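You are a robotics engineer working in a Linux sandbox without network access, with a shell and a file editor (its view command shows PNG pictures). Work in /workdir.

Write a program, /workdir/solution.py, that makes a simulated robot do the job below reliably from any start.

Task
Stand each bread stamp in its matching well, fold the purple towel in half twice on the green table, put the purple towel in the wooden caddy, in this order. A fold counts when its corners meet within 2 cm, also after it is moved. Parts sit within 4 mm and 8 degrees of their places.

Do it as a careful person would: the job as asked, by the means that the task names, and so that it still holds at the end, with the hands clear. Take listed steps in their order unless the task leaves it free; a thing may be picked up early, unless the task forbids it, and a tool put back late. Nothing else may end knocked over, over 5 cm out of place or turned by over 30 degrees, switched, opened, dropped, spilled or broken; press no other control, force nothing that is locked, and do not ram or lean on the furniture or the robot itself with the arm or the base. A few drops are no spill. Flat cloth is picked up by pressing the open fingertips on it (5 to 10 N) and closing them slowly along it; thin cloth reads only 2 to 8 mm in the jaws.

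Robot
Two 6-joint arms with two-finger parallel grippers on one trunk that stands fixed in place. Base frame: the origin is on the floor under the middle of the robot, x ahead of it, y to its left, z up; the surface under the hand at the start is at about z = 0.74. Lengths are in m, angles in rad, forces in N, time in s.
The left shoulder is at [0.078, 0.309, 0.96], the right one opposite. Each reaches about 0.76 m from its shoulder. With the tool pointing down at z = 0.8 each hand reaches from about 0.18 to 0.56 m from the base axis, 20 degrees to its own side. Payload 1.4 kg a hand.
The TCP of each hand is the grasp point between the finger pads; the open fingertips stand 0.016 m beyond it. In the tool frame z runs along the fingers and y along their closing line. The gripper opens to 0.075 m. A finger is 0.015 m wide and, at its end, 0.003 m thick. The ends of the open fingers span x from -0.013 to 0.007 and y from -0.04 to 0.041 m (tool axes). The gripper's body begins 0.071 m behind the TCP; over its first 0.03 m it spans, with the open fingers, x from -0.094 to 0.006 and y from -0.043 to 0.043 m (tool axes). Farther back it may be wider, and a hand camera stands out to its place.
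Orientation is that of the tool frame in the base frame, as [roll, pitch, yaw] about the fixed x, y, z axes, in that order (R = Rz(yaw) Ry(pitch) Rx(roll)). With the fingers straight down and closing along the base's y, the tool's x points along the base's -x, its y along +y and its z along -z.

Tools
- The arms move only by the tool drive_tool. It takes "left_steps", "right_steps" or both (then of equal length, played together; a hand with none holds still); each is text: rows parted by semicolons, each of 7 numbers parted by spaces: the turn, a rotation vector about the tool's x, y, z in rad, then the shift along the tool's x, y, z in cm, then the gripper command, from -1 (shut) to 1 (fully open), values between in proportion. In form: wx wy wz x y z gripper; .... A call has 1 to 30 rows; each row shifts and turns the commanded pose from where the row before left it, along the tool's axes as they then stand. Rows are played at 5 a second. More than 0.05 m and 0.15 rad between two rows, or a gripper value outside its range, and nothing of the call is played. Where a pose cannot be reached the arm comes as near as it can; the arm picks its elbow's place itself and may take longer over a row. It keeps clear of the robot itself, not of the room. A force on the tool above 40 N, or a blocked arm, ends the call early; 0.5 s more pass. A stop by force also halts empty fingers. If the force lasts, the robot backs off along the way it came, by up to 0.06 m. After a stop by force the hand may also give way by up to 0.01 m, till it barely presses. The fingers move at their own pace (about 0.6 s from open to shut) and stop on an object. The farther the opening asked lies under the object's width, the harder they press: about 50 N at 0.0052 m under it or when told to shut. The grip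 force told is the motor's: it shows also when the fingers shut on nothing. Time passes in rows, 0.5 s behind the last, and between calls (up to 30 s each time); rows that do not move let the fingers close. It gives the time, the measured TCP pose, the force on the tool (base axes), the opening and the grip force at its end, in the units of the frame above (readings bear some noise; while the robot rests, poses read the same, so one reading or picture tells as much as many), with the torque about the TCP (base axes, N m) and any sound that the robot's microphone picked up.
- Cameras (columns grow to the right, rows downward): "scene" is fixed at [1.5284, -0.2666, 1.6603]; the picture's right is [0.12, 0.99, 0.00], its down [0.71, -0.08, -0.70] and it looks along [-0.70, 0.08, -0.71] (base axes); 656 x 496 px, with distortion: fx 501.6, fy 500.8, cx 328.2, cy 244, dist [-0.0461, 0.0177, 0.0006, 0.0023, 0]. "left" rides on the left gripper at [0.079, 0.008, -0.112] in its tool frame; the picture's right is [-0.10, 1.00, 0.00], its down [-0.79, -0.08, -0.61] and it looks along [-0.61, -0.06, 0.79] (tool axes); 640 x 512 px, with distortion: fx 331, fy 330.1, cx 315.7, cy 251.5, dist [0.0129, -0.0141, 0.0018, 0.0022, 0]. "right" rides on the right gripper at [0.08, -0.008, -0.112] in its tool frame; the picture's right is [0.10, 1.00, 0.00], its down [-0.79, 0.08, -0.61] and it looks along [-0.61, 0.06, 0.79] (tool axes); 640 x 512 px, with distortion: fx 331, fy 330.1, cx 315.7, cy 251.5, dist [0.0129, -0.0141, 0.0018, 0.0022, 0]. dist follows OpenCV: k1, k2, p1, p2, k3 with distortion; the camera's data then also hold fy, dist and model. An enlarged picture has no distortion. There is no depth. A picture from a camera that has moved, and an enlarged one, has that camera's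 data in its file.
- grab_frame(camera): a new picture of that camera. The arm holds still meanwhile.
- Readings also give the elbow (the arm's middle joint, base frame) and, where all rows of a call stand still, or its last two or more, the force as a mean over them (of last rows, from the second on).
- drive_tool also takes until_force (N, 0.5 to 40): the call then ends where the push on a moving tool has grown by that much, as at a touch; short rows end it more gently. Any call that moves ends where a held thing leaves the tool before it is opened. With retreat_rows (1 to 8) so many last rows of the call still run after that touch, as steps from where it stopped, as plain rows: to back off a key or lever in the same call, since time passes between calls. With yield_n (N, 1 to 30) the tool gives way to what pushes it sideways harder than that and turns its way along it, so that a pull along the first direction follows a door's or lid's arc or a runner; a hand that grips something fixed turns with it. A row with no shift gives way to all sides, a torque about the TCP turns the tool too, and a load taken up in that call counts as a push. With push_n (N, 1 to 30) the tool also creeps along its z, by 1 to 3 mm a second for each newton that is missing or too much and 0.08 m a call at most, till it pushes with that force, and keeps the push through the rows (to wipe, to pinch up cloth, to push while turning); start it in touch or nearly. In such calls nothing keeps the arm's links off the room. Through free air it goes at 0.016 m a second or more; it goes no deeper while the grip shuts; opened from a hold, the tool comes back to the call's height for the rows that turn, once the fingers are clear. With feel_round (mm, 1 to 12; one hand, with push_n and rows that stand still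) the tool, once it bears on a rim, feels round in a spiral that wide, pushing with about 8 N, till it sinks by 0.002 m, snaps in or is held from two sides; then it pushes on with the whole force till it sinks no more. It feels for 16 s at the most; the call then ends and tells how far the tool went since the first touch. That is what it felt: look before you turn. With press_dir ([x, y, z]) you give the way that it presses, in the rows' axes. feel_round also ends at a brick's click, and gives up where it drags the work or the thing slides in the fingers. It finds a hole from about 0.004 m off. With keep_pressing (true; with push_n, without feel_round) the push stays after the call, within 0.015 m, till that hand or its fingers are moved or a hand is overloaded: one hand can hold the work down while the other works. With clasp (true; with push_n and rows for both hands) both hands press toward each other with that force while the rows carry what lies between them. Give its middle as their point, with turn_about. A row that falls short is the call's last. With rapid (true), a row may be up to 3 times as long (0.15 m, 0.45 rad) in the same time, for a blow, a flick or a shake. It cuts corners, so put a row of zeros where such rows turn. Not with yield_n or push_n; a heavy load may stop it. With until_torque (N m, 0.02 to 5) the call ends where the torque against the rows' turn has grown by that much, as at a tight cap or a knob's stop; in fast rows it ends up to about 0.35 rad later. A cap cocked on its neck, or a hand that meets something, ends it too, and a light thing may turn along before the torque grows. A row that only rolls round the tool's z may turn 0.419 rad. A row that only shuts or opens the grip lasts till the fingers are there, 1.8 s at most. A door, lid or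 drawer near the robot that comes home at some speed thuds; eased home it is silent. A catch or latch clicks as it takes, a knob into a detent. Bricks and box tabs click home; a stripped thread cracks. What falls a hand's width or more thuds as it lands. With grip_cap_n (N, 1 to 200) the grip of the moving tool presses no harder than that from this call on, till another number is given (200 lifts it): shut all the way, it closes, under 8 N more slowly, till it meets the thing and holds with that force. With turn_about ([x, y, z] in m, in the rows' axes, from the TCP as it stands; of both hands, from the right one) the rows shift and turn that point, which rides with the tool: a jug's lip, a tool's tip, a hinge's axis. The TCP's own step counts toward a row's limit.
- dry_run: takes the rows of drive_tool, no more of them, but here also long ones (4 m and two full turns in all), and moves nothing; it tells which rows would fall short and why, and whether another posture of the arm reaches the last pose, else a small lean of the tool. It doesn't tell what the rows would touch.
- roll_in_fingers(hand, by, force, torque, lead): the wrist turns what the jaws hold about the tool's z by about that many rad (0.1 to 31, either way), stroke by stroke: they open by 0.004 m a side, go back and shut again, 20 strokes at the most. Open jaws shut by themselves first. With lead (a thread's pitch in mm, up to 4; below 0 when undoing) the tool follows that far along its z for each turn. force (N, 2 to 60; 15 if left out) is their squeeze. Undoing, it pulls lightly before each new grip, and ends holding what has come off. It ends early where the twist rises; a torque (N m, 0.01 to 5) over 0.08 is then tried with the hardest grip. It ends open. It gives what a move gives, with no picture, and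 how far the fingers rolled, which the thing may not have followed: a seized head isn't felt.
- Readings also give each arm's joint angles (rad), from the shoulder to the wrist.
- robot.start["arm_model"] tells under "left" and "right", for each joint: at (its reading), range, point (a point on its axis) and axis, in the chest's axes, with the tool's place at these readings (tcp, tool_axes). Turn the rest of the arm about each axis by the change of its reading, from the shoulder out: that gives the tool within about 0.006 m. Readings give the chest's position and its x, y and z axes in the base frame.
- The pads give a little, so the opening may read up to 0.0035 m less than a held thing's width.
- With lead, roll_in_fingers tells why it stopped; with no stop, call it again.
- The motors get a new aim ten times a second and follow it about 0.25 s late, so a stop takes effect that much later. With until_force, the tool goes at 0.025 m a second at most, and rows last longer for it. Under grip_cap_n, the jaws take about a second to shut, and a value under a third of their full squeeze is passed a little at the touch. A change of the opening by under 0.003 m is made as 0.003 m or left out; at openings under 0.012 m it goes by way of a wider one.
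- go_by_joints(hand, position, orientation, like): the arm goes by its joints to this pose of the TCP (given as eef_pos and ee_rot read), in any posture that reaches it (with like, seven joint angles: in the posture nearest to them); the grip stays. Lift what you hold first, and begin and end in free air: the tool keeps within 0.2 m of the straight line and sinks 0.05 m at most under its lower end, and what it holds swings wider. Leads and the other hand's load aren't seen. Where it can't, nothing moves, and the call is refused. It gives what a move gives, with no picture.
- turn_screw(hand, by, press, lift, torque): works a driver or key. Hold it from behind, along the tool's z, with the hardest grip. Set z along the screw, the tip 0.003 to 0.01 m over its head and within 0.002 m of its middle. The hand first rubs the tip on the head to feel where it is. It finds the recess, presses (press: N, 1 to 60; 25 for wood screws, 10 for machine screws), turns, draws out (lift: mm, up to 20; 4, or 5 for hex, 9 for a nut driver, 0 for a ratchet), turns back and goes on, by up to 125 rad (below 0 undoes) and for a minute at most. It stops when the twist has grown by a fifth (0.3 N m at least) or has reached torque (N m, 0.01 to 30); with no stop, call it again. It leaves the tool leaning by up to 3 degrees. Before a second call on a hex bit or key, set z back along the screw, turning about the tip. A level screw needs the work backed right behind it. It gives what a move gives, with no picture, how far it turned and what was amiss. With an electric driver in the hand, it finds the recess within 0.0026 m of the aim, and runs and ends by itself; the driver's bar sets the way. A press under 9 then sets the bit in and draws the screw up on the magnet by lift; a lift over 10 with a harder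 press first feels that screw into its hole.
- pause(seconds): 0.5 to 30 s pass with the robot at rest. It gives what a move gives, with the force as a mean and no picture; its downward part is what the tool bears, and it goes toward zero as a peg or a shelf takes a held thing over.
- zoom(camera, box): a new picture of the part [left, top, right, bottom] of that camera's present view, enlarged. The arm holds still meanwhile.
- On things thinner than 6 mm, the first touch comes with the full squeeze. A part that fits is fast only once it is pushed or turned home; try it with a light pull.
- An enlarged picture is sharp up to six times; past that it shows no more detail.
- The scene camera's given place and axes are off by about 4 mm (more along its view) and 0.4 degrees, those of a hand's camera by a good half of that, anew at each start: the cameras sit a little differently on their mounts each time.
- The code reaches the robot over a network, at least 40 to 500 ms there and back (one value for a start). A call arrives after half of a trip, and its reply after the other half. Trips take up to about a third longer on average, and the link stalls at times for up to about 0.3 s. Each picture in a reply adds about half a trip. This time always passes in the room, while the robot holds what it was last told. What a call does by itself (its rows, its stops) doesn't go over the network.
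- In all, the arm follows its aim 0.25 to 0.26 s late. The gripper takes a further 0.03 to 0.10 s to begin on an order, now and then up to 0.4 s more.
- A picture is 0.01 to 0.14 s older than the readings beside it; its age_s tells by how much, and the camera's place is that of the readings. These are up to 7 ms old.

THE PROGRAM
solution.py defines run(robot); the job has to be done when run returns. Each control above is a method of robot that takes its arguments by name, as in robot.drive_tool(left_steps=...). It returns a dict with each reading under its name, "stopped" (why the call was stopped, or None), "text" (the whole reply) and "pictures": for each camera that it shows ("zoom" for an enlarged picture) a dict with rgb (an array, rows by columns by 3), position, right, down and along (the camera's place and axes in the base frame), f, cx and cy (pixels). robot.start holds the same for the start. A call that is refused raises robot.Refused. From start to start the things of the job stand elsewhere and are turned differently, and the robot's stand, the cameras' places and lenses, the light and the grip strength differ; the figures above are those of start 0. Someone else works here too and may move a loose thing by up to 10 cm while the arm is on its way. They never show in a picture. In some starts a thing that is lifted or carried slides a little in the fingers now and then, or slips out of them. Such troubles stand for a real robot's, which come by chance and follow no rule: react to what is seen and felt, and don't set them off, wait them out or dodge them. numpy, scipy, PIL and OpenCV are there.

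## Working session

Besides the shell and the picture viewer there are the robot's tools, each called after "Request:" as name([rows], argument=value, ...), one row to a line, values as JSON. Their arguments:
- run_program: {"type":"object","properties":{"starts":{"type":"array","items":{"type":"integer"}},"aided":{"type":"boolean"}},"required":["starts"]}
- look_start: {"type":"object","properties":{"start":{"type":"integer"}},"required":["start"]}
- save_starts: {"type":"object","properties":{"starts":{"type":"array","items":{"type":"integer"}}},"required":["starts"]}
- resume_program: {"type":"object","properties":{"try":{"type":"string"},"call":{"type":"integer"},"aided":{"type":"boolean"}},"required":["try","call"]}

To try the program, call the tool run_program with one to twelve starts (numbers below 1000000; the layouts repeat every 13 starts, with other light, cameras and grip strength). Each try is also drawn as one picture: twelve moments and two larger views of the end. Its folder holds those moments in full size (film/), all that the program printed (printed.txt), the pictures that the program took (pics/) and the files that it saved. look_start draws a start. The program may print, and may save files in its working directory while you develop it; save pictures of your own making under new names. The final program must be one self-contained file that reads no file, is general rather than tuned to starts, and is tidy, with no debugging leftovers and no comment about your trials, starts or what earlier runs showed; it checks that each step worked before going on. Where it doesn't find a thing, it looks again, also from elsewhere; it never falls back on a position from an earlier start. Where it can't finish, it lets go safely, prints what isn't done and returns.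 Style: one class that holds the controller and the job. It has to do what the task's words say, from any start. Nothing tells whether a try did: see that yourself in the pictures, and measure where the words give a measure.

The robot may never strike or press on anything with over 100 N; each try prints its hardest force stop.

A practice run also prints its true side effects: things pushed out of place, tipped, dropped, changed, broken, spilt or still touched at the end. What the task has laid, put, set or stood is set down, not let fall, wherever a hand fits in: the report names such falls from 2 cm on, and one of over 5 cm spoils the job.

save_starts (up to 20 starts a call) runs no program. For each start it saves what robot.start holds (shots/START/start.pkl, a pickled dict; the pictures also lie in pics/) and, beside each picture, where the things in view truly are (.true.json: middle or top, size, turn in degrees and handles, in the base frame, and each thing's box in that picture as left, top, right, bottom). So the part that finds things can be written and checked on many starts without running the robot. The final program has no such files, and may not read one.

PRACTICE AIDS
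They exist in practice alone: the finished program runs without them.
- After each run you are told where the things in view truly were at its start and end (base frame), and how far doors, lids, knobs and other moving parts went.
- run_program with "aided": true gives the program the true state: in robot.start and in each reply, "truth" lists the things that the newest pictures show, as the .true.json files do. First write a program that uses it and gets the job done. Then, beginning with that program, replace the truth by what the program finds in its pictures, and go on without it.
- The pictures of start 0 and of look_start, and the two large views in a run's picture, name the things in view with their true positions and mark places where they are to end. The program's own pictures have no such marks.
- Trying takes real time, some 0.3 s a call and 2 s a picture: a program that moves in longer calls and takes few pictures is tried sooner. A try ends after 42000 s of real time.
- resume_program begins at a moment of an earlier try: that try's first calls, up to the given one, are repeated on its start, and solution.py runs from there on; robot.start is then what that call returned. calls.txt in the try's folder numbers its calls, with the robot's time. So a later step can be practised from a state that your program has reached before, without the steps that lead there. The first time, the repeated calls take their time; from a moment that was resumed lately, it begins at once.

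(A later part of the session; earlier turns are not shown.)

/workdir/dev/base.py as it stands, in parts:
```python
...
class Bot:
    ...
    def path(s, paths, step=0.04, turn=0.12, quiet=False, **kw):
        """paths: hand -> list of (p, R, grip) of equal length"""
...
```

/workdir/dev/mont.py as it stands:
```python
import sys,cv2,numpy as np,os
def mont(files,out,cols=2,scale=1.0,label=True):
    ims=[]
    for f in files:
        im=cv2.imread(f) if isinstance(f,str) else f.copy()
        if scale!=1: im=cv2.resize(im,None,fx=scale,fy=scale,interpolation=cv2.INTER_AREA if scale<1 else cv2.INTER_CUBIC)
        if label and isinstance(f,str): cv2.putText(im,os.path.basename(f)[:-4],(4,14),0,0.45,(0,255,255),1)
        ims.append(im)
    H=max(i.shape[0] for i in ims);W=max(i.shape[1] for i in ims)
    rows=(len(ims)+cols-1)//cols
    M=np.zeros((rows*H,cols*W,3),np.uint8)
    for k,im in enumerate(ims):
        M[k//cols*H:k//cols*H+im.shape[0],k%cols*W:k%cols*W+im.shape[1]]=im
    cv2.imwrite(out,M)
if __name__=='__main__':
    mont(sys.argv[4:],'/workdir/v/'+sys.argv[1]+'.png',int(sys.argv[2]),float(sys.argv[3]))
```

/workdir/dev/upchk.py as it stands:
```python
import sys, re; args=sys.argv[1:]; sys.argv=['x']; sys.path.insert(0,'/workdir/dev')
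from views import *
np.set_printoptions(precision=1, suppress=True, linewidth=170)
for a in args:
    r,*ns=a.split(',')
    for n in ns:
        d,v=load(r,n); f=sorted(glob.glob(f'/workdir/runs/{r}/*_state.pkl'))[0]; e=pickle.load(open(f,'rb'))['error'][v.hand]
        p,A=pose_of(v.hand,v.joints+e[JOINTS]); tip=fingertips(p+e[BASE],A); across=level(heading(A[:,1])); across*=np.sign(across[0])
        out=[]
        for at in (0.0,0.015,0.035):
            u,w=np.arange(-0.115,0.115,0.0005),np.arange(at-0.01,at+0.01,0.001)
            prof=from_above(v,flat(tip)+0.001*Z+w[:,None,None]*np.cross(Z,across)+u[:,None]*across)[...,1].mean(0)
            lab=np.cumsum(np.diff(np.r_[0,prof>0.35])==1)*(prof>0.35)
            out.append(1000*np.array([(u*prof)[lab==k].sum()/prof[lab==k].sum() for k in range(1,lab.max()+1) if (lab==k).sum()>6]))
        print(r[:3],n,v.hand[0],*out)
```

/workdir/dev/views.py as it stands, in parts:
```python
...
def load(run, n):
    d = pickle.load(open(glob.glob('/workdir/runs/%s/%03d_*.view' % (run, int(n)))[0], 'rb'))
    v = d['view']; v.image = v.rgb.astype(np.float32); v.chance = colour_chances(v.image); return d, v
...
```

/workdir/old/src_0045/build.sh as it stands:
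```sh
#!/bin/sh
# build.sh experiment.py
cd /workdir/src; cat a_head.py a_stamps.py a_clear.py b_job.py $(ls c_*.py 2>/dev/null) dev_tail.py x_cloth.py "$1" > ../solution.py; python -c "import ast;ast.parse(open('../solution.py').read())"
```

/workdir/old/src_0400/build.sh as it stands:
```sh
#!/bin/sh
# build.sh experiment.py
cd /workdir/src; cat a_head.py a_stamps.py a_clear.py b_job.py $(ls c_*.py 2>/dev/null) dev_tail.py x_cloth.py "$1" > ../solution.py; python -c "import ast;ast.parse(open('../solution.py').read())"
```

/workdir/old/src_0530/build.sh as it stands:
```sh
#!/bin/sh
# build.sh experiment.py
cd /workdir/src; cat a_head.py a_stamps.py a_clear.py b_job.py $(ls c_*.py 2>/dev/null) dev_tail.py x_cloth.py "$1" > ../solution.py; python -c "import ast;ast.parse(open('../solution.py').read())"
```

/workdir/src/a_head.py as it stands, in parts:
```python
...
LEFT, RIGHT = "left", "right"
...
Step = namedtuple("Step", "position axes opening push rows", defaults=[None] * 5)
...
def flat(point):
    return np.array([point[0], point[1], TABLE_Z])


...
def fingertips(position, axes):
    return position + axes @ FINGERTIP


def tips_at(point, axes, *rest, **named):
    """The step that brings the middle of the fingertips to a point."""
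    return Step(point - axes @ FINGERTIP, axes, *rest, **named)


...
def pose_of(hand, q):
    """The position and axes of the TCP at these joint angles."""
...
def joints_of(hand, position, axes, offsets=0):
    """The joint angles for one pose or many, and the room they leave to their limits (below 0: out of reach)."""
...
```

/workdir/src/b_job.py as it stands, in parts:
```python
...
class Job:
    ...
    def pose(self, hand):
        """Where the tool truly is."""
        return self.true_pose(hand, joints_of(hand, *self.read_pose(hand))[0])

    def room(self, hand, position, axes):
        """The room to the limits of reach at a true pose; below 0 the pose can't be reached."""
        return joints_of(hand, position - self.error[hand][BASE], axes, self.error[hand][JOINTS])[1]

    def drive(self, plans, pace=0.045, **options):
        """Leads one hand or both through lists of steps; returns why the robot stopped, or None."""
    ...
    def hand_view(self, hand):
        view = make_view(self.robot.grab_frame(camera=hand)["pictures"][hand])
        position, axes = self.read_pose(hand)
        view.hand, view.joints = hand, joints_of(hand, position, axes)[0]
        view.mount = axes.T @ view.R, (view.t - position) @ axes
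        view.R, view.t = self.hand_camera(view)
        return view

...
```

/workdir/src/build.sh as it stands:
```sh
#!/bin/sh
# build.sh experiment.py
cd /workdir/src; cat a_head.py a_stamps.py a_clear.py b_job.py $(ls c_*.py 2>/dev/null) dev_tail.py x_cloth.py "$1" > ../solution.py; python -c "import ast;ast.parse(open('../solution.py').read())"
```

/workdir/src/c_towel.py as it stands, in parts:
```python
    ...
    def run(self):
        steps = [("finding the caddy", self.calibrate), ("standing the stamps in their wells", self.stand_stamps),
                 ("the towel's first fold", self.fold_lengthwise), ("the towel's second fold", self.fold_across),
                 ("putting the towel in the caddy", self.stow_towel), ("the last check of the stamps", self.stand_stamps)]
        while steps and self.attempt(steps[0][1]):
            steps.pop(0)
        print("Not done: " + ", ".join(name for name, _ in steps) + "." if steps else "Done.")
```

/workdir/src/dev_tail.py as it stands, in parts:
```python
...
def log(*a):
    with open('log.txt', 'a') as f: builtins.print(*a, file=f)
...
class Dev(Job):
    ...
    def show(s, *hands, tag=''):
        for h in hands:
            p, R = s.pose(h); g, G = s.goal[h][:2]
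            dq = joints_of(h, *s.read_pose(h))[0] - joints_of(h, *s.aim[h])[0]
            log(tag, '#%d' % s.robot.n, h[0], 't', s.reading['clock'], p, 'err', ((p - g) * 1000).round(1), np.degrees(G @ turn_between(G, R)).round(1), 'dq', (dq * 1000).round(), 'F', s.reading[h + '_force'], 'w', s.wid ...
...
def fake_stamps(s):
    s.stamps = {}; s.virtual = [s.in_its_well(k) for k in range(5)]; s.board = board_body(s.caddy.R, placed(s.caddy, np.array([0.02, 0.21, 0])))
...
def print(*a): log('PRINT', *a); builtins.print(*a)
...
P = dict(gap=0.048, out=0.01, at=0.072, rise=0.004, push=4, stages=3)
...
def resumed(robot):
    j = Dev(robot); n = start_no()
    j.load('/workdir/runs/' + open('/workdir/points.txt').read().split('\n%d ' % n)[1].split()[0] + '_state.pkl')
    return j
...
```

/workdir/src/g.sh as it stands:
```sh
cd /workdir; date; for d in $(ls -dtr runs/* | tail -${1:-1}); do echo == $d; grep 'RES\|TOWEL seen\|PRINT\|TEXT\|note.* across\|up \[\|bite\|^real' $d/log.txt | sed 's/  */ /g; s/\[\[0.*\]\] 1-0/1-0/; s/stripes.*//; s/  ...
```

Request:
run_program(starts=[1005,1001,1004,1008,1009], aided=true)

```text
start 1005: the program ran to its end; ended at 135 s after 70 calls; force stops 0; side effects: none; picture: runs/140_start1005/film.png
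truly, at the start (base frame, m): wooden caddy middle [0.47, 0.19, 0.755], turned 90.0 degrees; smallest bread stamp middle [0.479, 0.393, 0.796], turned 92.0 degrees; small bread stamp middle [0.612, 0.428, 0.796], turned 101.0 degrees; medium bread stamp middle [0.341, 0.416, 0.796], turned -164.0 degrees; large bread stamp middle [0.418, 0.391, 0.796], turned 92.0 degrees; largest bread stamp middle [0.546, 0.395, 0.796], turned 92.0 degrees; purple towel middle [0.457, -0.304, 0.741], its own corners [[0.643, -0.087, 0.741], [0.329, -0.055, 0.742], [0.278, -0.513, 0.741], [0.593, -0.545, 0.74]], 100% lying open; green table top [0.67, 0.07, 0.74], turned 90.0 degrees; wooden caddy top [0.47, 0.154, 0.748], turned 90.0 degrees; stamp board middle [0.482, 0.393, 0.745], turned 92.0 degrees
truly, at the end (base frame, m): wooden caddy middle [0.47, 0.19, 0.755], turned 90.0 degrees; smallest bread stamp middle [0.479, 0.393, 0.796], turned 92.0 degrees; small bread stamp middle [0.612, 0.428, 0.796], turned 101.0 degrees; medium bread stamp middle [0.341, 0.416, 0.796], turned -164.0 degrees; large bread stamp middle [0.418, 0.391, 0.796], turned 92.0 degrees; largest bread stamp middle [0.546, 0.395, 0.796], turned 92.0 degrees; purple towel middle [0.369, -0.193, 0.744], its own corners [[0.303, -0.079, 0.741], [0.295, -0.086, 0.742], [0.298, -0.076, 0.742], [0.295, -0.085, 0.746]], 27% lying open; green table top [0.67, 0.07, 0.74], turned 90.0 degrees; wooden caddy top [0.47, 0.154, 0.748], turned 90.0 degrees; stamp board middle [0.482, 0.393, 0.745], turned 92.0 degrees
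truly, parts that move: noodle machine crank turns from 0 (shut) to 360 (open) degrees: -0 at the start, -0 to -0 on the way, -0 at the end

start 1001: the program crashed; ended at 71 s after 37 calls; force stops 1, the hardest at 40 N; side effects: bc towel is still touched; picture: runs/140_start1001/film.png
truly, at the start (base frame, m): wooden caddy middle [0.476, 0.097, 0.755], turned 89.0 degrees; smallest bread stamp middle [0.487, 0.3, 0.796], turned 90.0 degrees; small bread stamp middle [0.647, 0.314, 0.796], turned 8.0 degrees; medium bread stamp middle [0.314, 0.441, 0.757], turned -160.0 degrees; large bread stamp middle [0.426, 0.3, 0.796], turned 90.0 degrees; largest bread stamp middle [0.559, 0.333, 0.796], turned -11.0 degrees; purple towel middle [0.459, -0.414, 0.74], its own corners [[0.664, -0.215, 0.741], [0.353, -0.155, 0.742], [0.262, -0.606, 0.741], [0.573, -0.655, 0.715]], 100% lying open; green table top [0.67, -0.03, 0.74], turned 90.0 degrees; wooden caddy top [0.476, 0.061, 0.748], turned 89.0 degrees; stamp board middle [0.49, 0.3, 0.745], turned 90.0 degrees
truly, at the end (base frame, m): wooden caddy middle [0.476, 0.097, 0.755], turned 89.0 degrees; smallest bread stamp middle [0.487, 0.3, 0.796], turned 90.0 degrees; small bread stamp middle [0.647, 0.314, 0.796], turned 8.0 degrees; medium bread stamp middle [0.314, 0.441, 0.757], turned -160.0 degrees; large bread stamp middle [0.426, 0.3, 0.796], turned 90.0 degrees; largest bread stamp middle [0.559, 0.333, 0.796], turned -11.0 degrees; purple towel middle [0.382, -0.314, 0.74], its own corners [[0.577, -0.115, 0.742], [0.272, -0.063, 0.742], [0.257, -0.509, 0.681], [0.479, -0.56, 0.741]], 88% lying open; green table top [0.67, -0.03, 0.74], turned 90.0 degrees; wooden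 caddy top [0.476, 0.061, 0.748], turned 89.0 degrees; stamp board middle [0.49, 0.3, 0.745], turned 90.0 degrees
Traceback (most recent call last):
  File "solution.py", line 1838, in run
    log('=====', j.robot.n); j.fold_lengthwise(); log('=====', j.robot.n); fold_across(j)
                             ~~~~~~~~~~~~~~~~~^^
  File "solution.py", line 1461, in fold_lengthwise
    self.take_middle(towel, spots, axes)
    ~~~~~~~~~~~~~~~~^^^^^^^^^^^^^^^^^^^^
  File "solution.py", line 1455, in take_middle
    self.lead({hand: [at(hand, -0.001, push=5, rows=3), Step(opening=0.046, rows=5), at(hand, 0.03, push=0, rows=2)] for hand in empty})
    ~~~~~~~~~^^^^^^^^^^^^^^^^^^^^^^^^^^^^^^^^^^^^^^^^^^^^^^^^^^^^^^^^^^^^^^^^^^^^^^^^^^^^^^^^^^^^^^^^^^^^^^^^^^^^^^^^^^^^^^^^^^^^^^^^^^^
  File "solution.py", line 753, in lead
    raise Trouble(f"a hand was stopped: {stop}")
<run_path>.Trouble: a hand was stopped: stopped in row 10 (left hand): the force on the tool passed its limit at 40 N (the readings are from after the stop); the commanded pose is now the measured one

start 1004: the program ran to its end; ended at 147 s after 72 calls; force stops 0; side effects: none; picture: runs/140_start1004/film.png
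truly, at the start (base frame, m): wooden caddy middle [0.52, 0.24, 0.755], turned 90.0 degrees; smallest bread stamp middle [0.529, 0.481, 0.796], turned -83.0 degrees; small bread stamp middle [0.684, 0.418, 0.796], turned -176.0 degrees; medium bread stamp middle [0.406, 0.456, 0.796], turned 90.0 degrees; large bread stamp middle [0.476, 0.455, 0.796], turned 90.0 degrees; largest bread stamp middle [0.604, 0.455, 0.796], turned 90.0 degrees; purple towel middle [0.464, -0.298, 0.737], its own corners [[0.656, -0.089, 0.741], [0.342, -0.045, 0.742], [0.287, -0.501, 0.713], [0.589, -0.496, 0.679]], 95% lying open; green table top [0.72, 0.12, 0.74], turned 90.0 degrees; wooden caddy top [0.52, 0.204, 0.748], turned 90.0 degrees; stamp board middle [0.54, 0.455, 0.745], turned 90.0 degrees
truly, at the end (base frame, m): wooden caddy middle [0.52, 0.24, 0.755], turned 90.0 degrees; smallest bread stamp middle [0.529, 0.481, 0.796], turned -83.0 degrees; small bread stamp middle [0.684, 0.418, 0.796], turned -176.0 degrees; medium bread stamp middle [0.406, 0.456, 0.796], turned 90.0 degrees; large bread stamp middle [0.476, 0.455, 0.796], turned 90.0 degrees; largest bread stamp middle [0.604, 0.455, 0.796], turned 90.0 degrees; purple towel middle [0.418, -0.146, 0.745], its own corners [[0.352, -0.03, 0.741], [0.343, -0.035, 0.742], [0.346, -0.032, 0.743], [0.343, -0.043, 0.747]], 27% lying open; green table top [0.72, 0.12, 0.74], turned 90.0 degrees; wooden caddy top [0.52, 0.204, 0.748], turned 90.0 degrees; stamp board middle [0.54, 0.455, 0.745], turned 90.0 degrees
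truly, parts that move: noodle machine crank turns from 0 (shut) to 360 (open) degrees: -0 at the start, -0 to -0 on the way, -0 at the end

start 1008: the program ran to its end; ended at 139 s after 78 calls; force stops 0; side effects: none; picture: runs/140_start1008/film.png
truly, at the start (base frame, m): wooden caddy middle [0.471, 0.2, 0.755], turned 89.0 degrees; smallest bread stamp middle [0.487, 0.4, 0.796], turned 90.0 degrees; small bread stamp middle [0.663, 0.519, 0.755], turned -4.0 degrees; medium bread stamp middle [0.356, 0.4, 0.796], turned 90.0 degrees; large bread stamp middle [0.426, 0.4, 0.796], turned 90.0 degrees; largest bread stamp middle [0.554, 0.4, 0.796], turned 90.0 degrees; purple towel middle [0.444, -0.341, 0.739], its own corners [[0.546, -0.075, 0.741], [0.242, -0.15, 0.726], [0.344, -0.547, 0.679], [0.652, -0.525, 0.741]], 98% lying open; green table top [0.67, 0.07, 0.74], turned 90.0 degrees; wooden caddy top [0.47, 0.164, 0.748], turned 89.0 degrees; stamp board middle [0.49, 0.4, 0.745], turned 90.0 degrees
truly, at the end (base frame, m): wooden caddy middle [0.471, 0.2, 0.755], turned 89.0 degrees; smallest bread stamp middle [0.487, 0.4, 0.796], turned 90.0 degrees; small bread stamp middle [0.663, 0.519, 0.755], turned -4.0 degrees; medium bread stamp middle [0.356, 0.4, 0.796], turned 90.0 degrees; large bread stamp middle [0.426, 0.4, 0.796], turned 90.0 degrees; largest bread stamp middle [0.554, 0.4, 0.796], turned 90.0 degrees; purple towel middle [0.352, -0.225, 0.745], its own corners [[0.297, -0.086, 0.741], [0.286, -0.095, 0.743], [0.296, -0.096, 0.744], [0.269, -0.265, 0.71]], 31% lying open; green table top [0.67, 0.07, 0.74], turned 90.0 degrees; wooden caddy top [0.47, 0.164, 0.748], turned 89.0 degrees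; stamp board middle [0.49, 0.4, 0.745], turned 90.0 degrees
truly, parts that move: noodle machine crank turns from 0 (shut) to 360 (open) degrees: -0 at the start, -0 to -0 on the way, -0 at the end; geared noodle roller turns from 0 (shut) to 360 (open) degrees: -0 at the start, -0 to -0 on the way, -0 at the end

start 1009: the program ran to its end; ended at 121 s after 70 calls; force stops 0; side effects: none; picture: runs/140_start1009/film.png
truly, at the start (base frame, m): wooden caddy middle [0.47, 0.19, 0.755], turned 90.0 degrees; smallest bread stamp middle [0.512, 0.374, 0.796], turned 83.0 degrees; small bread stamp middle [0.646, 0.4, 0.796], turned 55.0 degrees; medium bread stamp middle [0.35, 0.445, 0.796], turned -168.0 degrees; large bread stamp middle [0.456, 0.434, 0.796], turned 77.0 degrees; largest bread stamp middle [0.564, 0.435, 0.796], turned 93.0 degrees; purple towel middle [0.44, -0.336, 0.739], its own corners [[0.599, -0.099, 0.741], [0.282, -0.105, 0.742], [0.288, -0.546, 0.711], [0.603, -0.549, 0.717]], 99% lying open; green table top [0.67, 0.07, 0.74], turned 90.0 degrees; wooden caddy top [0.47, 0.154, 0.748], turned 90.0 degrees; stamp board middle [0.498, 0.409, 0.745], turned 88.0 degrees; iron middle [0.43, 0.95, 0.935], turned 90.0 degrees
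truly, at the end (base frame, m): wooden caddy middle [0.47, 0.19, 0.755], turned 90.0 degrees; smallest bread stamp middle [0.512, 0.374, 0.796], turned 83.0 degrees; small bread stamp middle [0.646, 0.4, 0.796], turned 55.0 degrees; medium bread stamp middle [0.35, 0.445, 0.796], turned -168.0 degrees; large bread stamp middle [0.456, 0.434, 0.796], turned 77.0 degrees; largest bread stamp middle [0.564, 0.435, 0.796], turned 93.0 degrees; purple towel middle [0.372, -0.195, 0.746], its own corners [[0.307, -0.08, 0.741], [0.296, -0.087, 0.742], [0.3, -0.079, 0.742], [0.298, -0.09, 0.746]], 27% lying open; green table top [0.67, 0.07, 0.74], turned 90.0 degrees; wooden caddy top [0.47, 0.154, 0.748], turned 90.0 degrees; stamp board middle [0.498, 0.409, 0.745], turned 88.0 degrees
truly, parts that move: noodle machine crank turns from 0 (shut) to 360 (open) degrees: -0 at the start, -0 to -0 on the way, -0 at the end
```

```bash
sh /workdir/src/g.sh 5
```

```text
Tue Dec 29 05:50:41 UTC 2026
== runs/140_start1001
#29 across 0.0069 along -0.009 
#30 across -0.0069 along 0.0051 
#35 up [-0.1022 -0.0462 0.0288 0.0875] w 0.0019
#36 up [-0.1135 -0.0882 -0.0382 0.0273 0.076 0.1255] w 0.0019
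 TEXT 37 stops so far: 1, the hardest at 40 N stopped in row 10 (left hand): the force on the tool passed its limit at 40 N (the readings are from after the stop); the co
  File "solution.py", line 1455, in take_middle
    self.lead({hand: [at(hand, -0.001, push=5, rows=3), Step(opening=0.046, rows=5), at(hand, 0.03, push=0, rows=2)] for hand in empty})
  File "solution.py", line 753, in lead
    raise Trouble(f"a hand was stopped: {stop}")
<run_path>.Trouble: a hand was stopped: stopped in row 10 (left hand): the force on the tool passed its limit at 40 N (the readings are from after the stop); th
== runs/140_start1009
#29 across -0.0014 along -0.0044 
#30 across -0.0104 along -0.0015 
#36 up [-0.0897 -0.0385 0.029 0.0793 0.128 ] w 0.0019
#37 up [-0.0855 -0.0362 0.0278 0.0755 0.125 ] w 0.0019
 #41 1-0, 2-3 [-11 -7 2] [ 2 -7 2] top 0.757 open 0.53
 #50 1-0, 2-3 [-11 -7 2] [ 2 -7 0] top 0.757 open 0.52
RES again [460.7 65.9] [461.7 64.9] side [427.7 -6.1] [427.7 -7.1] edge [442.6 65.9] [443.5 64.9]
RES before [-6.2 12.7] [0.9 1.7] [460.9 3.4] [453.9 1.4] tip [408.6 41.8]
RES scene [1. 1.7]
RES scooped [-6.2 12.7] [0.9 1.7] [457.9 7.4] [454.9 7.4] tip [437.7 67.6]
#63 bite 0.0181 aside 0.0737 tail [ 0.2962 -0.086 0.74 ] end [ 0.3649 -0.1042 0.74 ] w 0.0024 tilt 0.27
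RES handB [ 1.1 -0.3]
RES held [-6.2 12.7] [0.9 1.7] [-3.1 6.7] [7.9 5.7] tip [18.8 71.3]
 #70 at [ 0.307 -0.08 0.741] loop,closed,up [10 -9 5] [-1 -7 1] [ 8 -11 1] max 14 top 0.772 open 0.27
RES after [-6.2 12.7] [0.9 1.7] [-7.1 5.7] [3.9 3.7] tip [338.4 -47.2]
real 400.02287673950195
== runs/140_start1005
#29 across 0.0034 along -0.0118 
#30 across -0.0216 along -0.0005 
#36 up [-0.09 -0.0382 0.0295 0.0808] w 0.002
#37 up [-0.086 -0.038 0.028 0.0743 0.1233] w 0.0022
 #41 1-0, 2-3 [-7 -8 3] [ 2 -7 2] top 0.756 open 0.52
 #50 1-0, 2-3 [-8 -8 3] [ 1 -7 0] top 0.757 open 0.52
RES again [462.8 57. ] [463.7 57. ] side [431.8 -15. ] [431.8 -15. ] edge [444.4 57.1] [445.5 57.1]
RES before [-3.4 11.8] [4.6 3.7] [462.5 -2.6] [455.5 -3.6] tip [408.1 43.7]
RES scene [4.2 8.9]
RES scooped [-3.4 11.8] [4.6 3.7] [459.5 1.4] [456.5 1.4] tip [440.5 57.1]
#63 bite 0.0184 aside 0.0722 tail [ 0.2953 -0.0829 0.74 ] end [ 0.3625 -0.1009 0.74 ] w 0.0026 tilt 0.27
RES handB [0.6 0.6]
RES held [-5.4 11.8] [1.6 3.8] [-6.4 7.8] [14.6 9.7] tip [18.7 68.8]
 #70 at [ 0.303 -0.079 0.741] loop,closed,up [ 6 -8 5] [-3 -5 1] [ 7 -8 1] max 11 top 0.766 open 0.27
RES after [-5.4 11.8] [1.6 3.8] [-8.4 6.8] [0.6 3.8] tip [341.6 -50.7]
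real 428.49542021751404
== runs/140_start1004
#29 across 0.0038 along -0.0106 
#30 across -0.0055 along -0.001 
#37 up [-0.0897 -0.038 0.0295 0.0808] w 0.002
#38 up [-0.0902 -0.0397 0.028 0.0745 0.1265] w 0.002
 #42 1-0, 2-3 [-10 -5 2] [ 2 -6 1] top 0.756 open 0.52
 #52 1-0, 2-3 [-9 -5 2] [ 2 -6 1] top 0.756 open 0.53
RES again [459.8 68.3] [460.8 68.3] side [425.8 -3.7] [425.8 -3.7] edge [442.5 68.4] [443.3 68.4]
RES before [-7.2 7.2] [-2.2 -1.8] [458.8 -1.3] [452.8 -3.3] tip [409.6 35.5]
RES scene [-1.3 -5. ]
RES scooped [-6.2 7.2] [-0.2 -1.9] [457.8 2.7] [454.8 1.7] tip [438. 69.7]
#65 bite 0.0174 aside 0.0733 tail [ 0.3442 -0.0369 0.74 ] end [ 0.4126 -0.0541 0.74 ] w 0.0024 tilt 0.27
RES handB [ 0.4 -1.2]
RES held [-7.2 8.2] [-2.2 -0.8] [-3.2 3.2] [6.8 2.1] tip [18.2 68.9]
 #72 at [ 0.352 -0.03 0.741] loop,closed,up [13 -8 6] [ 2 -6 2] [ 5 -9 1] max 17 top 0.768 open 0.27
RES after [-7.2 8.2] [-2.2 -0.8] [-5.2 2.2] [ 5.8 -0.9] tip [389.3 -97.9]
real 467.6306507587433
== runs/140_start1008
#23 across 0.0056 along -0.0066 
#24 across 0.0001 along -0.0082 
#30 up [-0.0962 -0.042 0.0303 0.0835] w 0.0019
#32 across -0.0096 along -0.0025 
#37 up [-0.1278 -0.0817 -0.0327 0.0263 0.0693 0.1178] w 0.0019
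#39 across -0.012 along 0.0018 
#44 up [-0.0892 -0.037 0.0263 0.0708 0.1198] w 0.0019
 #48 1-0, 2-3 [-11 -8 3] [ 8 -35 0] top 0.765 open 0.5
 #58 1-0, 2-3 [-11 -9 3] [ 9 -38 -11] top 0.766 open 0.51
RES again [451.9 73.2] [452.7 72.2] side [424.6 1.2] [424.6 0.2] edge [437.5 73.4] [437.9 72.4]
RES before [-8.6 4.7] [ 0.2 -6.4] [455.5 7.8] [417.4 -0.7] tip [401.1 31.4]
RES scene [ 0.9 -8. ]
RES scooped [-8.6 4.7] [ 0.2 -6.4] [456.5 11.8] [417.4 -0.7] tip [437.4 74.3]
#71 bite 0.0143 aside 0.073 tail [ 0.2917 -0.095 0.74 ] end [ 0.3599 -0.1085 0.74 ] w 0.0018 tilt 0.27
RES handB [-4.6 1.8]
RES held [-8.6 4.7] [ 0.2 -6.4] [3.4 2.5] [171. -25.6] tip [15.6 69.6]
 #78 1-0, 2-3 [-11 -9 2] [ 27 169 34] top 0.772 open 0.31
RES after [-8.6 4.7] [ 0.2 -6.4] [1.4 3.5] [170. -25.6] tip [332.2 -48.7]
real 526.3812055587769
```

```bash
cd /workdir; sed -n '/=====/,$p' runs/140_start1008/log.txt | head -32 | cut -c1-200; echo; sed -n '/=====/,$p' runs/140_start1001/log.txt | cut -c1-200; ls runs/140_start1008/pics | sed -n '12,24p' | tr '\n' ' '; python dev/mont.py a 4 0.55 $(ls runs/140_start1008/pics/0{22,23,24,30,32,37,39,44,48}*.png) $(ls runs/140_start1001/pics/0{28,29,35}*.png)
```

```text
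===== 20
TOWEL flat #21 [[0.546, -0.075, 0.741], [0.242, -0.15, 0.726], [0.344, -0.547, 0.679], [0.652, -0.525, 0.741]] 1-0, 2-3 [-304  -75  -15] [-308  -22  -62] top 0.745 open 0.98
   found [ 0.4442 -0.3403  0.74  ] [ 0.446  -0.3243  0.7218] 0.22005827687273202 True
  note #21 lean 0.42
  note #23 across 0.0056 along -0.0066 stripes [-0.111  -0.0567 -0.0027  0.0503  0.102 ]
  note #24 across 0.0001 along -0.0082 stripes [-0.099  -0.0472  0.0043]
  note #25 misses [[ 0.0022 -0.0017  0.    ]
 [-0.0023 -0.0016  0.    ]]
  note #26 misses [[ 0.0001 -0.0008  0.    ]
 [ 0.0014 -0.0011  0.    ]]
  note #28 w [0.0019 0.    ] grip [36.6 27.2]
  note #30 up [-0.0962 -0.042   0.0303  0.0835] w 0.0019
  note #32 across -0.0096 along -0.0025 stripes [-0.1077 -0.0547 -0.0055  0.041 ]
  note #33 misses [[-0.0006 -0.0016  0.    ]]
  note #35 w [0.0019] grip [35.5]
  note #37 up [-0.1278 -0.0817 -0.0327  0.0263  0.0693  0.1178] w 0.0019
  note #39 across -0.012 along 0.0018 stripes [-0.0932 -0.0465 -0.0027  0.0428]
  note #40 misses [[-0.0011 -0.0008  0.    ]]
  note #42 w [0.0021] grip [35.9]
  note #44 up [-0.0892 -0.037   0.0263  0.0708  0.1198] w 0.0019
  note #45 w [0.0019 0.0019] grip [36.3 36.1]
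TOWEL seen #48 [[0.295, 0.028, 0.741], [0.284, 0.02, 0.744], [0.285, -0.434, 0.741], [0.277, -0.399, 0.741]] 1-0, 2-3 [-11  -8   3] [  8 -35   0] top 0.765 open 0.5
===== 48
TOWEL seen #49 [[0.295, 0.028, 0.741], [0.284, 0.02, 0.744], [0.285, -0.434, 0.741], [0.277, -0.399, 0.741]] 1-0, 2-3 [-11  -8   3] [  8 -35   0] top 0.765 open 0.5
  note #51 rough [ 0.3455 -0.4469  0.74  ] side [ 0.2785 -0.4053  0.74  ] hem [ 0.3497 -0.4369  0.74  ] edge [ 0.3497 -0.5321  0.74  ]
  note #51 length 0.465 breadth 0.1509 angle 0.0236 short 0.1127 aside -0.0167
  note #51 slide [ 0.  0. -1.] jaws [1. 0. 0.] shift [ 0.014  -0.1127  0.    ] angle 0.0236
  note #51 routes 1 lack -0.006
  note #54 lack 0.0014
  note #55 lack -0.0003
  note #56 routes 1 lack -0.006
TOWEL seen #58 [[0.297, -0.086, 0.741], [0.286, -0.095, 0.744], [0.306, -0.55, 0.73], [0.297, -0.512, 0.741]] 1-0, 2-3 [-11  -9   3] [  9 -38 -11] top 0.766 open 0.51

===== 20
TOWEL flat #21 [[0.664, -0.215, 0.741], [0.353, -0.155, 0.742], [0.262, -0.606, 0.741], [0.573, -0.655, 0.715]] 1-0, 2-3 [-311   60    1] [-311   49   26] top 0.744 open 1.0
   found [ 0.4755 -0.4215  0.74  ] [ 0.463  -0.4078  0.7348] -0.14019778721089698 True
  note #21 lean 3.1416
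  note #21 slide [ 0.  0. -1.] jaws [0.1397 0.9902 0.    ] shift [-0.07    0.0971  0.    ] angle 0
  note #21 routes 1 lack -0.006
  note #25 routes 1 lack -0.006
TOWEL flat #27 [[0.594, -0.118, 0.741], [0.283, -0.057, 0.742], [0.259, -0.506, 0.666], [0.5, -0.57, 0.741]] 1-0, 2-3 [-311   61    1] [-241   64  -75] top 0.746 open 0.95
   found [ 0.394  -0.3151  0.74  ] [ 0.409  -0.3127  0.7225] -0.19856961983764318 True
  note #27 lean 0.42
  note #29 across 0.0069 along -0.009 stripes [-0.0992 -0.048   0.0035  0.0545  0.1053]
  note #30 across -0.0069 along 0.0051 stripes [-0.1102 -0.0595 -0.0075  0.043   0.0925]
  note #31 misses [[ 0.0012  0.0019  0.    ]
 [-0.001  -0.0007  0.    ]]
  note #33 w [0.0019 0.0019] grip [50.2 49.8]
  note #35 up [-0.1022 -0.0462  0.0288  0.0875] w 0.0019
  note #36 up [-0.1135 -0.0882 -0.0382  0.0273  0.076   0.1255] w 0.0019
  TEXT 37 stops so far: 1, the hardest at 40 N stopped in row 10 (left hand): the force on the tool passed its limit at 40 N (the readings are from after the stop); the commanded pose is now the measu
004_right.png 007_right.json 007_right.png 009_right.json 009_right.png 012_right.json 012_right.png 015_left.json 015_left.png 017_left.json 017_left.png 020_left.json 020_left.png ls: cannot access 'runs/140_start1008/pics/023*.png': No such file or directory
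ls: cannot access 'runs/140_start1008/pics/024*.png': No such file or directory
ls: cannot access 'runs/140_start1008/pics/032*.png': No such file or directory
ls: cannot access 'runs/140_start1008/pics/039*.png': No such file or directory
ls: cannot access 'runs/140_start1008/pics/044*.png': No such file or directory
ls: cannot access 'runs/140_start1001/pics/028*.png': No such file or directory
ls: cannot access 'runs/140_start1001/pics/029*.png': No such file or directory
ls: cannot access 'runs/140_start1001/pics/035*.png': No such file or directory
```

View /workdir/v/a.png

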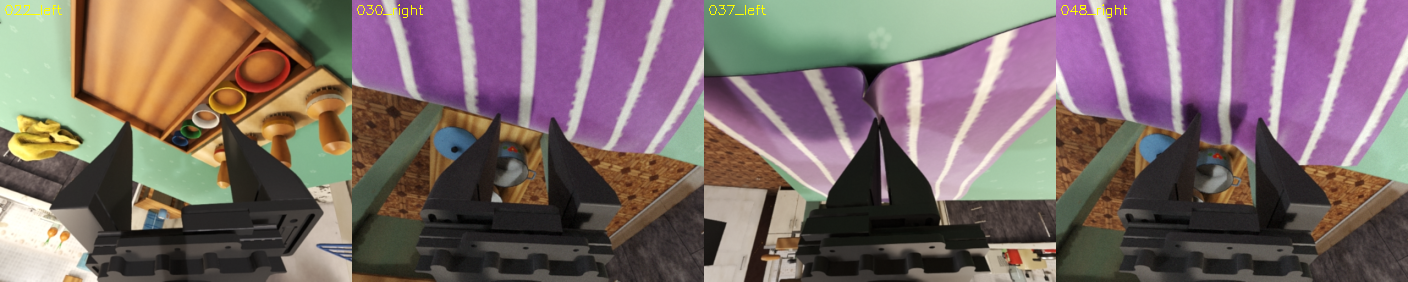

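```bash
cd /workdir; cat > dev/vv.py <<'E'
"""python dev/vv.py cols scale run,n,n run,n : saved views"""
import sys, glob, pickle, numpy as np, cv2
cols, scale, tiles = int(sys.argv[1]), float(sys.argv[2]), []
for a in sys.argv[3:]:
    run, *ns = a.split(',')
    for n in ns:
        im = pickle.load(open(glob.glob('/workdir/runs/%s*/%03d_*.view' % (run, int(n)))[0], 'rb'))['view'].rgb
        im = cv2.resize(im, (int(640 * scale), int(512 * scale)), interpolation=cv2.INTER_AREA).copy(); cv2.putText(im, run[-4:] + ' ' + n, (4, 16), 0, 0.5, (255, 255, 0)); tiles.append(im)
while len(tiles) % cols: tiles.append(tiles[0] * 0)
cv2.imwrite('/workdir/v/a.png', np.vstack([np.hstack(tiles[i:i + cols]) for i in range(0, len(tiles), cols)])[..., ::-1])
E
python dev/vv.py 4 0.55 140_start1008,21,24,32,37,39,44,48,51 140_start1001,27,29,35,36
```

```text
(no output)
```

View /workdir/v/a.png

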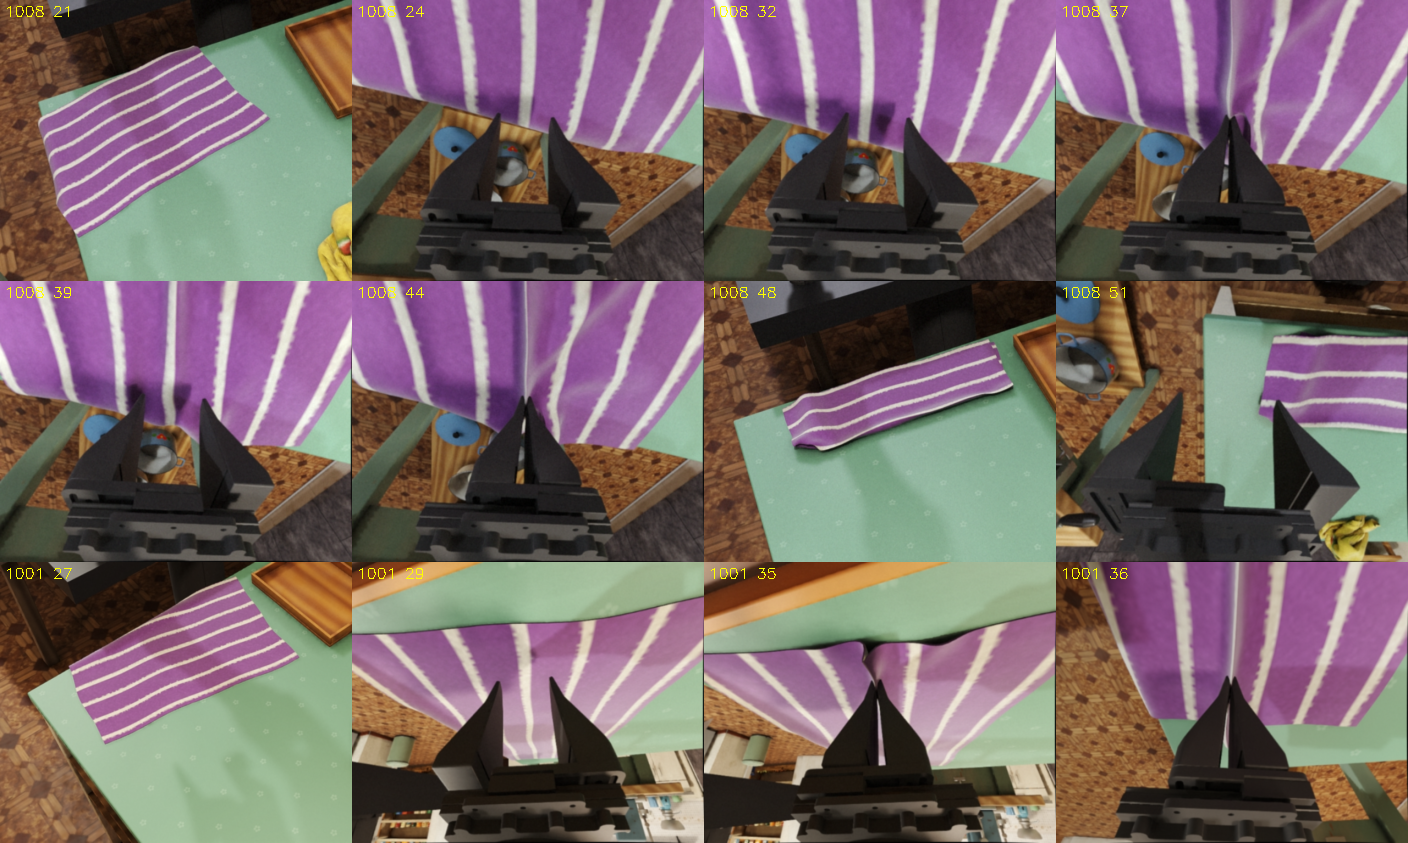

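```bash
cd /workdir; ls runs/140_start1001 | grep -v 'pkl\|view'; tail -12 runs/140_start1001/calls.txt | cut -c1-330; python - <<'E'
import sys; sys.argv=['x']; sys.path.insert(0,'/workdir/dev')
from views import *
np.set_printoptions(precision=4, suppress=True, linewidth=170)
for r,ns in (('140_start1001',(29,35)),('140_start1005',(29,36)),('140_start1008',(23,30)),('140_start1009',(29,36))):
    e=pickle.load(open(sorted(glob.glob(f'/workdir/runs/{r}/*_state.pkl'))[-1],'rb'))['error']['left']
    for n in ns:
        d,v=load(r,n); p,A=d['pose']; print(r,n,fingertips(p,A),A[:,2],v.joints, joints_of(LEFT,*pose_of(LEFT,v.joints))[1].round(3), v.t)
    print(e*1000)
E
```

```text
calls.txt
film
film.png
log.txt
pics
printed.txt
solution.py
26 51.0 s drive_tool
27 51.2 s zoom
28 56.5 s drive_tool
29 56.7 s grab_frame
30 57.0 s grab_frame
31 58.7 s drive_tool
32 62.0 s drive_tool
33 64.0 s drive_tool
34 65.2 s drive_tool
35 65.4 s grab_frame
36 65.8 s grab_frame
37 70.8 s drive_tool
140_start1001 29 [ 0.4293 -0.1444  0.771 ] [-0.0729 -0.4038 -0.9119] [ 0.8616  1.2478  0.619   0.9121  1.2659 -0.8413] 0.092 [ 0.4612 -0.0157  0.8506]
140_start1001 35 [ 0.4336 -0.1561  0.7622] [-0.0752 -0.4193 -0.9047] [ 0.8654  1.3643  0.4235  0.9774  1.2544 -0.8393] 0.022 [ 0.4656 -0.0264  0.8405]
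[ -0.7285  -1.3531   0.7446  86.829  -19.1613 -20.8561  21.7222   3.7896  -4.9538  -2.2725  -0.6221   0.9668   0.419   -1.4074  -2.6772]
140_start1005 29 [ 0.4899 -0.0444  0.7714] [-0.0335 -0.3481 -0.9368] [ 0.635   1.2939  0.5307  1.1482  1.2479 -1.0874] 0.054 [0.5108 0.0775 0.8632]
140_start1005 36 [ 0.4854 -0.0528  0.7525] [-0.044  -0.3419 -0.9387] [ 0.652   1.3608  0.4697  1.1498  1.2497 -1.0719] 0.034 [0.5082 0.067  0.847 ]
[  0.4006  -1.171    2.3431 -21.7928  18.1228  83.2282  -2.3533   1.2849   0.4481  -0.1094   1.9383   1.0451   1.5932   1.6406  -1.3759]
140_start1008 23 [ 0.4065 -0.1722  0.7715] [ 0.0935 -0.4032 -0.9103] [ 0.9124  1.2619  0.6151  0.8599  1.3922 -0.4305] 0.09 [ 0.3838 -0.0427  0.8513]
140_start1008 30 [ 0.4022 -0.1778  0.7574] [ 0.0775 -0.3961 -0.9149] [ 0.9217  1.3426  0.5055  0.9036  1.3872 -0.4194] 0.045 [ 0.3807 -0.0497  0.8387]
[ 3.2655 -1.1069  2.3658 11.0146  6.2167 30.0667  1.5927  2.1543 -0.8031 -0.8963  1.9209  0.8619 -1.5235 -2.2813 -1.1515]
140_start1009 29 [ 0.4485 -0.0346  0.772 ] [ 0.0117 -0.0811 -0.9966] [ 0.7712  1.2463  0.6112  1.1838  1.5418 -0.8295] 0.089 [0.4526 0.0574 0.8934]
140_start1009 36 [ 0.4447 -0.0376  0.7545] [ 0.0027 -0.0737 -0.9973] [ 0.7802  1.2815  0.611   1.16    1.5414 -0.8242] 0.088 [0.4496 0.0524 0.8759]
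[ -1.8934  -2.1576   0.8783  36.6142 -21.1935  60.7579   9.1972   5.8775  -2.4702  -0.8903   2.4555   3.2611   0.1278   1.4317   0.1629]
```

```bash
cd /workdir; echo "1001 140_start1001/034" >> points.txt; cat > src/e86.py <<'E'
def run(robot):
    j = resumed(robot); P.update(); fake_stamps(j); h = LEFT
    g = j.goal[h]; spot = flat(fingertips(*g[:2])); A = g.axes
    def at(height, *a, **k): return tips_at(spot + height * Z, A, *a, **k)
    j.show(h, tag='RES start')
    for tag, step in (('down', at(-0.001, push=5, rows=3)), ('open', Step(opening=0.046, rows=5)), ('up', at(0.03, push=0, rows=2))):
        r = j.drive({h: [step]}); j.show(h, tag='RES ' + tag); log('RES   ', r, j.room(h, *j.pose(h)), j.reading['left_joint angles'], joints_of(h, *j.aim[h])); j.hand_view(h)
E
sh src/build.sh e86.py; grep -h 'RES.*up' runs/138_start1007/log.txt | cut -c1-150; ls runs/137_start1007/*.view | xargs -n1 basename | tr '\n' ' '; python dev/upchk.py 137_start1007,1,2 2>&1 | tail -3
```

```text
RES     up left (0.055, 0) lean 0.42 0.0019 0.7 [-92.2 -38.4  28.5  80.3]
RES     up right (0.055, 0) lean 0.00 0.0019 1.1 [-117.3  -90.2  -40.3   26.8   74.   122.4]
RES     up left (0.055, -5) lean 0.46 0.0019 -0.5 [-92.1 -38.6  32.3  84.6]
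RES     up right (0.055, -5) lean 0.00 0.0019 -1.1 [-116.4  -96.5  -83.8  -33.1   32.3   77.6  122.8]
RES     up left (0.055, 5) lean 0.46 0.0019 -1.5 [-93.3 -38.7  33.9  85.7]
RES     up right (0.055, 5) lean 0.00 0.0019 -0.0 [-116.8 -100.5  -89.9  -39.8   25.3   72.5  120.7]
RES     up left (0.03, 0) lean 0.30 0.0019 -0.3 [-94.1 -41.   31.1  82.9]
RES     up right (0.03, 0) lean 0.00 0.0023 0.1 [-119.4  -98.5  -87.6  -39.4    3.5   29.9   76.4  125.6]
RES     up left (0.03, -5) lean 0.04 0.0019 3.8 [-92.9 -40.4  30.1  79.6 128. ]
RES     up right (0.03, -5) lean 0.00 0.0019 0.4 [-118.3  -96.8  -86.9  -38.7    4.7   31.    76.5  125.3]
RES     up left (0.03, 5) lean 0.02 0.0023 0.1 [-91.5 -39.4  25.5  76.1 126.4]
RES     up right (0.03, 5) lean 0.00 0.0019 -0.3 [-118.9  -97.4  -49.    -6.4   29.2   70.2  118.9]
001_left.view 002_right.view 004_scene.view 005_left.view 007_scene.view 008_left.view 010_scene.view 011_left.view 013_scene.view 014_left.view 016_scene.view 017_left.view 019_scene.view 020_left.view 137 1 l [-64.9  33.   84.5] [-113.5  -63.6   31.5   83.3] [-111.8   81.2]
137 2 r [-89.2 -39.6  25.8  73.8] [-113.5  -90.2  -39.6   26.3   73.5] [-90.8 -38.9  26.4  72.8]
```

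Request:
resume_program(try="140_start1001", call=34, aided=true)

```text
start 1001: the program ran to its end; ended at 70 s after 6 calls; force stops 0; side effects: bc towel is still touched; picture: runs/141_start1001/film.png
truly, at the start (base frame, m): wooden caddy middle [0.476, 0.097, 0.755], turned 89.0 degrees; smallest bread stamp middle [0.487, 0.3, 0.796], turned 90.0 degrees; small bread stamp middle [0.647, 0.314, 0.796], turned 8.0 degrees; medium bread stamp middle [0.314, 0.441, 0.757], turned -160.0 degrees; large bread stamp middle [0.426, 0.3, 0.796], turned 90.0 degrees; largest bread stamp middle [0.559, 0.333, 0.796], turned -11.0 degrees; purple towel middle [0.459, -0.414, 0.74], its own corners [[0.664, -0.215, 0.741], [0.353, -0.155, 0.742], [0.262, -0.606, 0.741], [0.573, -0.655, 0.715]], 100% lying open; green table top [0.67, -0.03, 0.74], turned 90.0 degrees; wooden caddy top [0.476, 0.061, 0.748], turned 89.0 degrees; stamp board middle [0.49, 0.3, 0.745], turned 90.0 degrees
truly, at the end (base frame, m): wooden caddy middle [0.476, 0.097, 0.755], turned 89.0 degrees; smallest bread stamp middle [0.487, 0.3, 0.796], turned 90.0 degrees; small bread stamp middle [0.647, 0.314, 0.796], turned 8.0 degrees; medium bread stamp middle [0.314, 0.441, 0.757], turned -160.0 degrees; large bread stamp middle [0.426, 0.3, 0.796], turned 90.0 degrees; largest bread stamp middle [0.559, 0.333, 0.796], turned -11.0 degrees; purple towel middle [0.385, -0.315, 0.74], its own corners [[0.574, -0.115, 0.741], [0.289, -0.061, 0.742], [0.258, -0.508, 0.681], [0.478, -0.56, 0.741]], 87% lying open; green table top [0.67, -0.03, 0.74], turned 90.0 degrees; wooden caddy top [0.476, 0.061, 0.748], turned 89.0 degrees; stamp board middle [0.49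, 0.3, 0.745], turned 90.0 degrees
```

```bash
cd /workdir; cat $(ls -dtr runs/* | tail -1)/log.txt | cut -c1-260
```

```text
RES start #0 l t 65.2 [ 0.4356 -0.1466  0.7756] err [ 3.6 -2.7  2.3] [-1.2 -0.4 -0.2] dq [ -4.  -8.  11. -22. -10.  -5.] F [-15.0, 13.4, -19.1] w 0.0019 49.8
RES down #1 l t 66.6 [ 0.4306 -0.1408  0.7562] err [-1.5  3.1  3.8] [0.5 0.9 0.2] dq [ -4. -23. -59.  24. -20.   2.] F [3.7, -4.4, 6.1] w 0.0019 50.1
RES    None 0.02518903368559089 [0.866, 1.398, 0.0, 0.426, 0.979, 1.258, -0.833] (array([ 0.8695,  1.4155,  0.4957,  0.948 ,  1.2786, -0.8351]), np.float64(0.042054382014662384))
  TEXT 3 left hand out of reach, approached as far as the arm can: row 1 (row 1: the arm can't take that pose from this posture; short by 0.0 m and 0.07 rad)
  ROWS {'left_steps': '0.00000 0.00000 0.00000 0.00000 0.00000 0.00000 -0.75467;0.00000 0.00000 0.00000 0.00000 0.00000 0.00000 -0.50933;0.00000 0.00000 0.00000 0.00000 0.00000 0.00000 -0.26400;0.00000 0.00000 0.00000 0.00000 0.00000 0.00000 -0.01867;0.00000 0
left_eef_pos: [0.4241, -0.1607, 0.7706]
left_ee_rot: [3.079, 0.462, 1.372]
left_force: [0.3, 0.1, 0.5]
left_mean force: [-0.17, -0.17, 0.01]
left_ft_torque: [0.03, 0.07, -0.02]
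left_width: 0.0098
left_grip_force: 0.1
left_joint angles: [0.866, 1.386, 0.0, 0.428, 0.979, 1.255, -0.833]
left_elbow: [0.2408, 0.0869, 1.0088]
left hand out of reach, approached as far as the arm can: row 1 (row 1: the arm can't take that pose from this posture; short by 0.0 m and 0.07 rad)
right_eef_pos: [0.3478, -0.485, 0.7746]
right_ee_rot: [3.119, -0.007, 1.406]
right_force: [-0.7, 0.8, -1.3]
right_mean force: [0.15, 0.03, -0.78]
right_ft_torque: [0.0, 0.02, 0.0]
right_width: 0.0019
right_grip_force: 49.9
right_joint angles: [-0.691, 0.59, 0.0, 1.932, 0.602, 1.553, 1.044]
right_elbow: [0.189, -0.4059, 1.179]
left joints allow a turn about the tool's z of: [1.222, 0.0]
chest position: [0.0001, 0.0, 0.96]
chest axes: [[1.0, 0.0, 0.0], [0.0, 1.0, 0.0], [0.0, 0.0, 1.0]]
RES open #3 l t 68.6 [ 0.4311 -0.143   0.7627] err [0. 0. 0.] [0. 0. 0.] dq [0. 0. 0. 0. 0. 0.] F [0.3, 0.1, 0.5] w 0.0098 0.1
RES    out of reach 0.020025641698251384 [0.866, 1.386, 0.0, 0.428, 0.979, 1.255, -0.833] (array([ 0.8667,  1.3909,  0.4157,  0.9865,  1.255 , -0.8321]), np.float64(0.019856910502028535))
RES up #5 l t 70.1 [ 0.4202 -0.1284  0.7438] err [-11.8  15.6 -39.6] [1.  1.5 0.3] dq [  -4. -136.  428. -263.   -8.    2.] F [6.1, -7.8, 2.2] w 0.0458 0.6
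RES    None 0.16457470529516405 [0.866, 1.264, 0.0, 0.747, 0.806, 1.257, -0.834] (array([ 0.8695,  1.399 ,  0.3175,  1.0683,  1.2647, -0.8351]), np.float64(0.00385556461069414))
```

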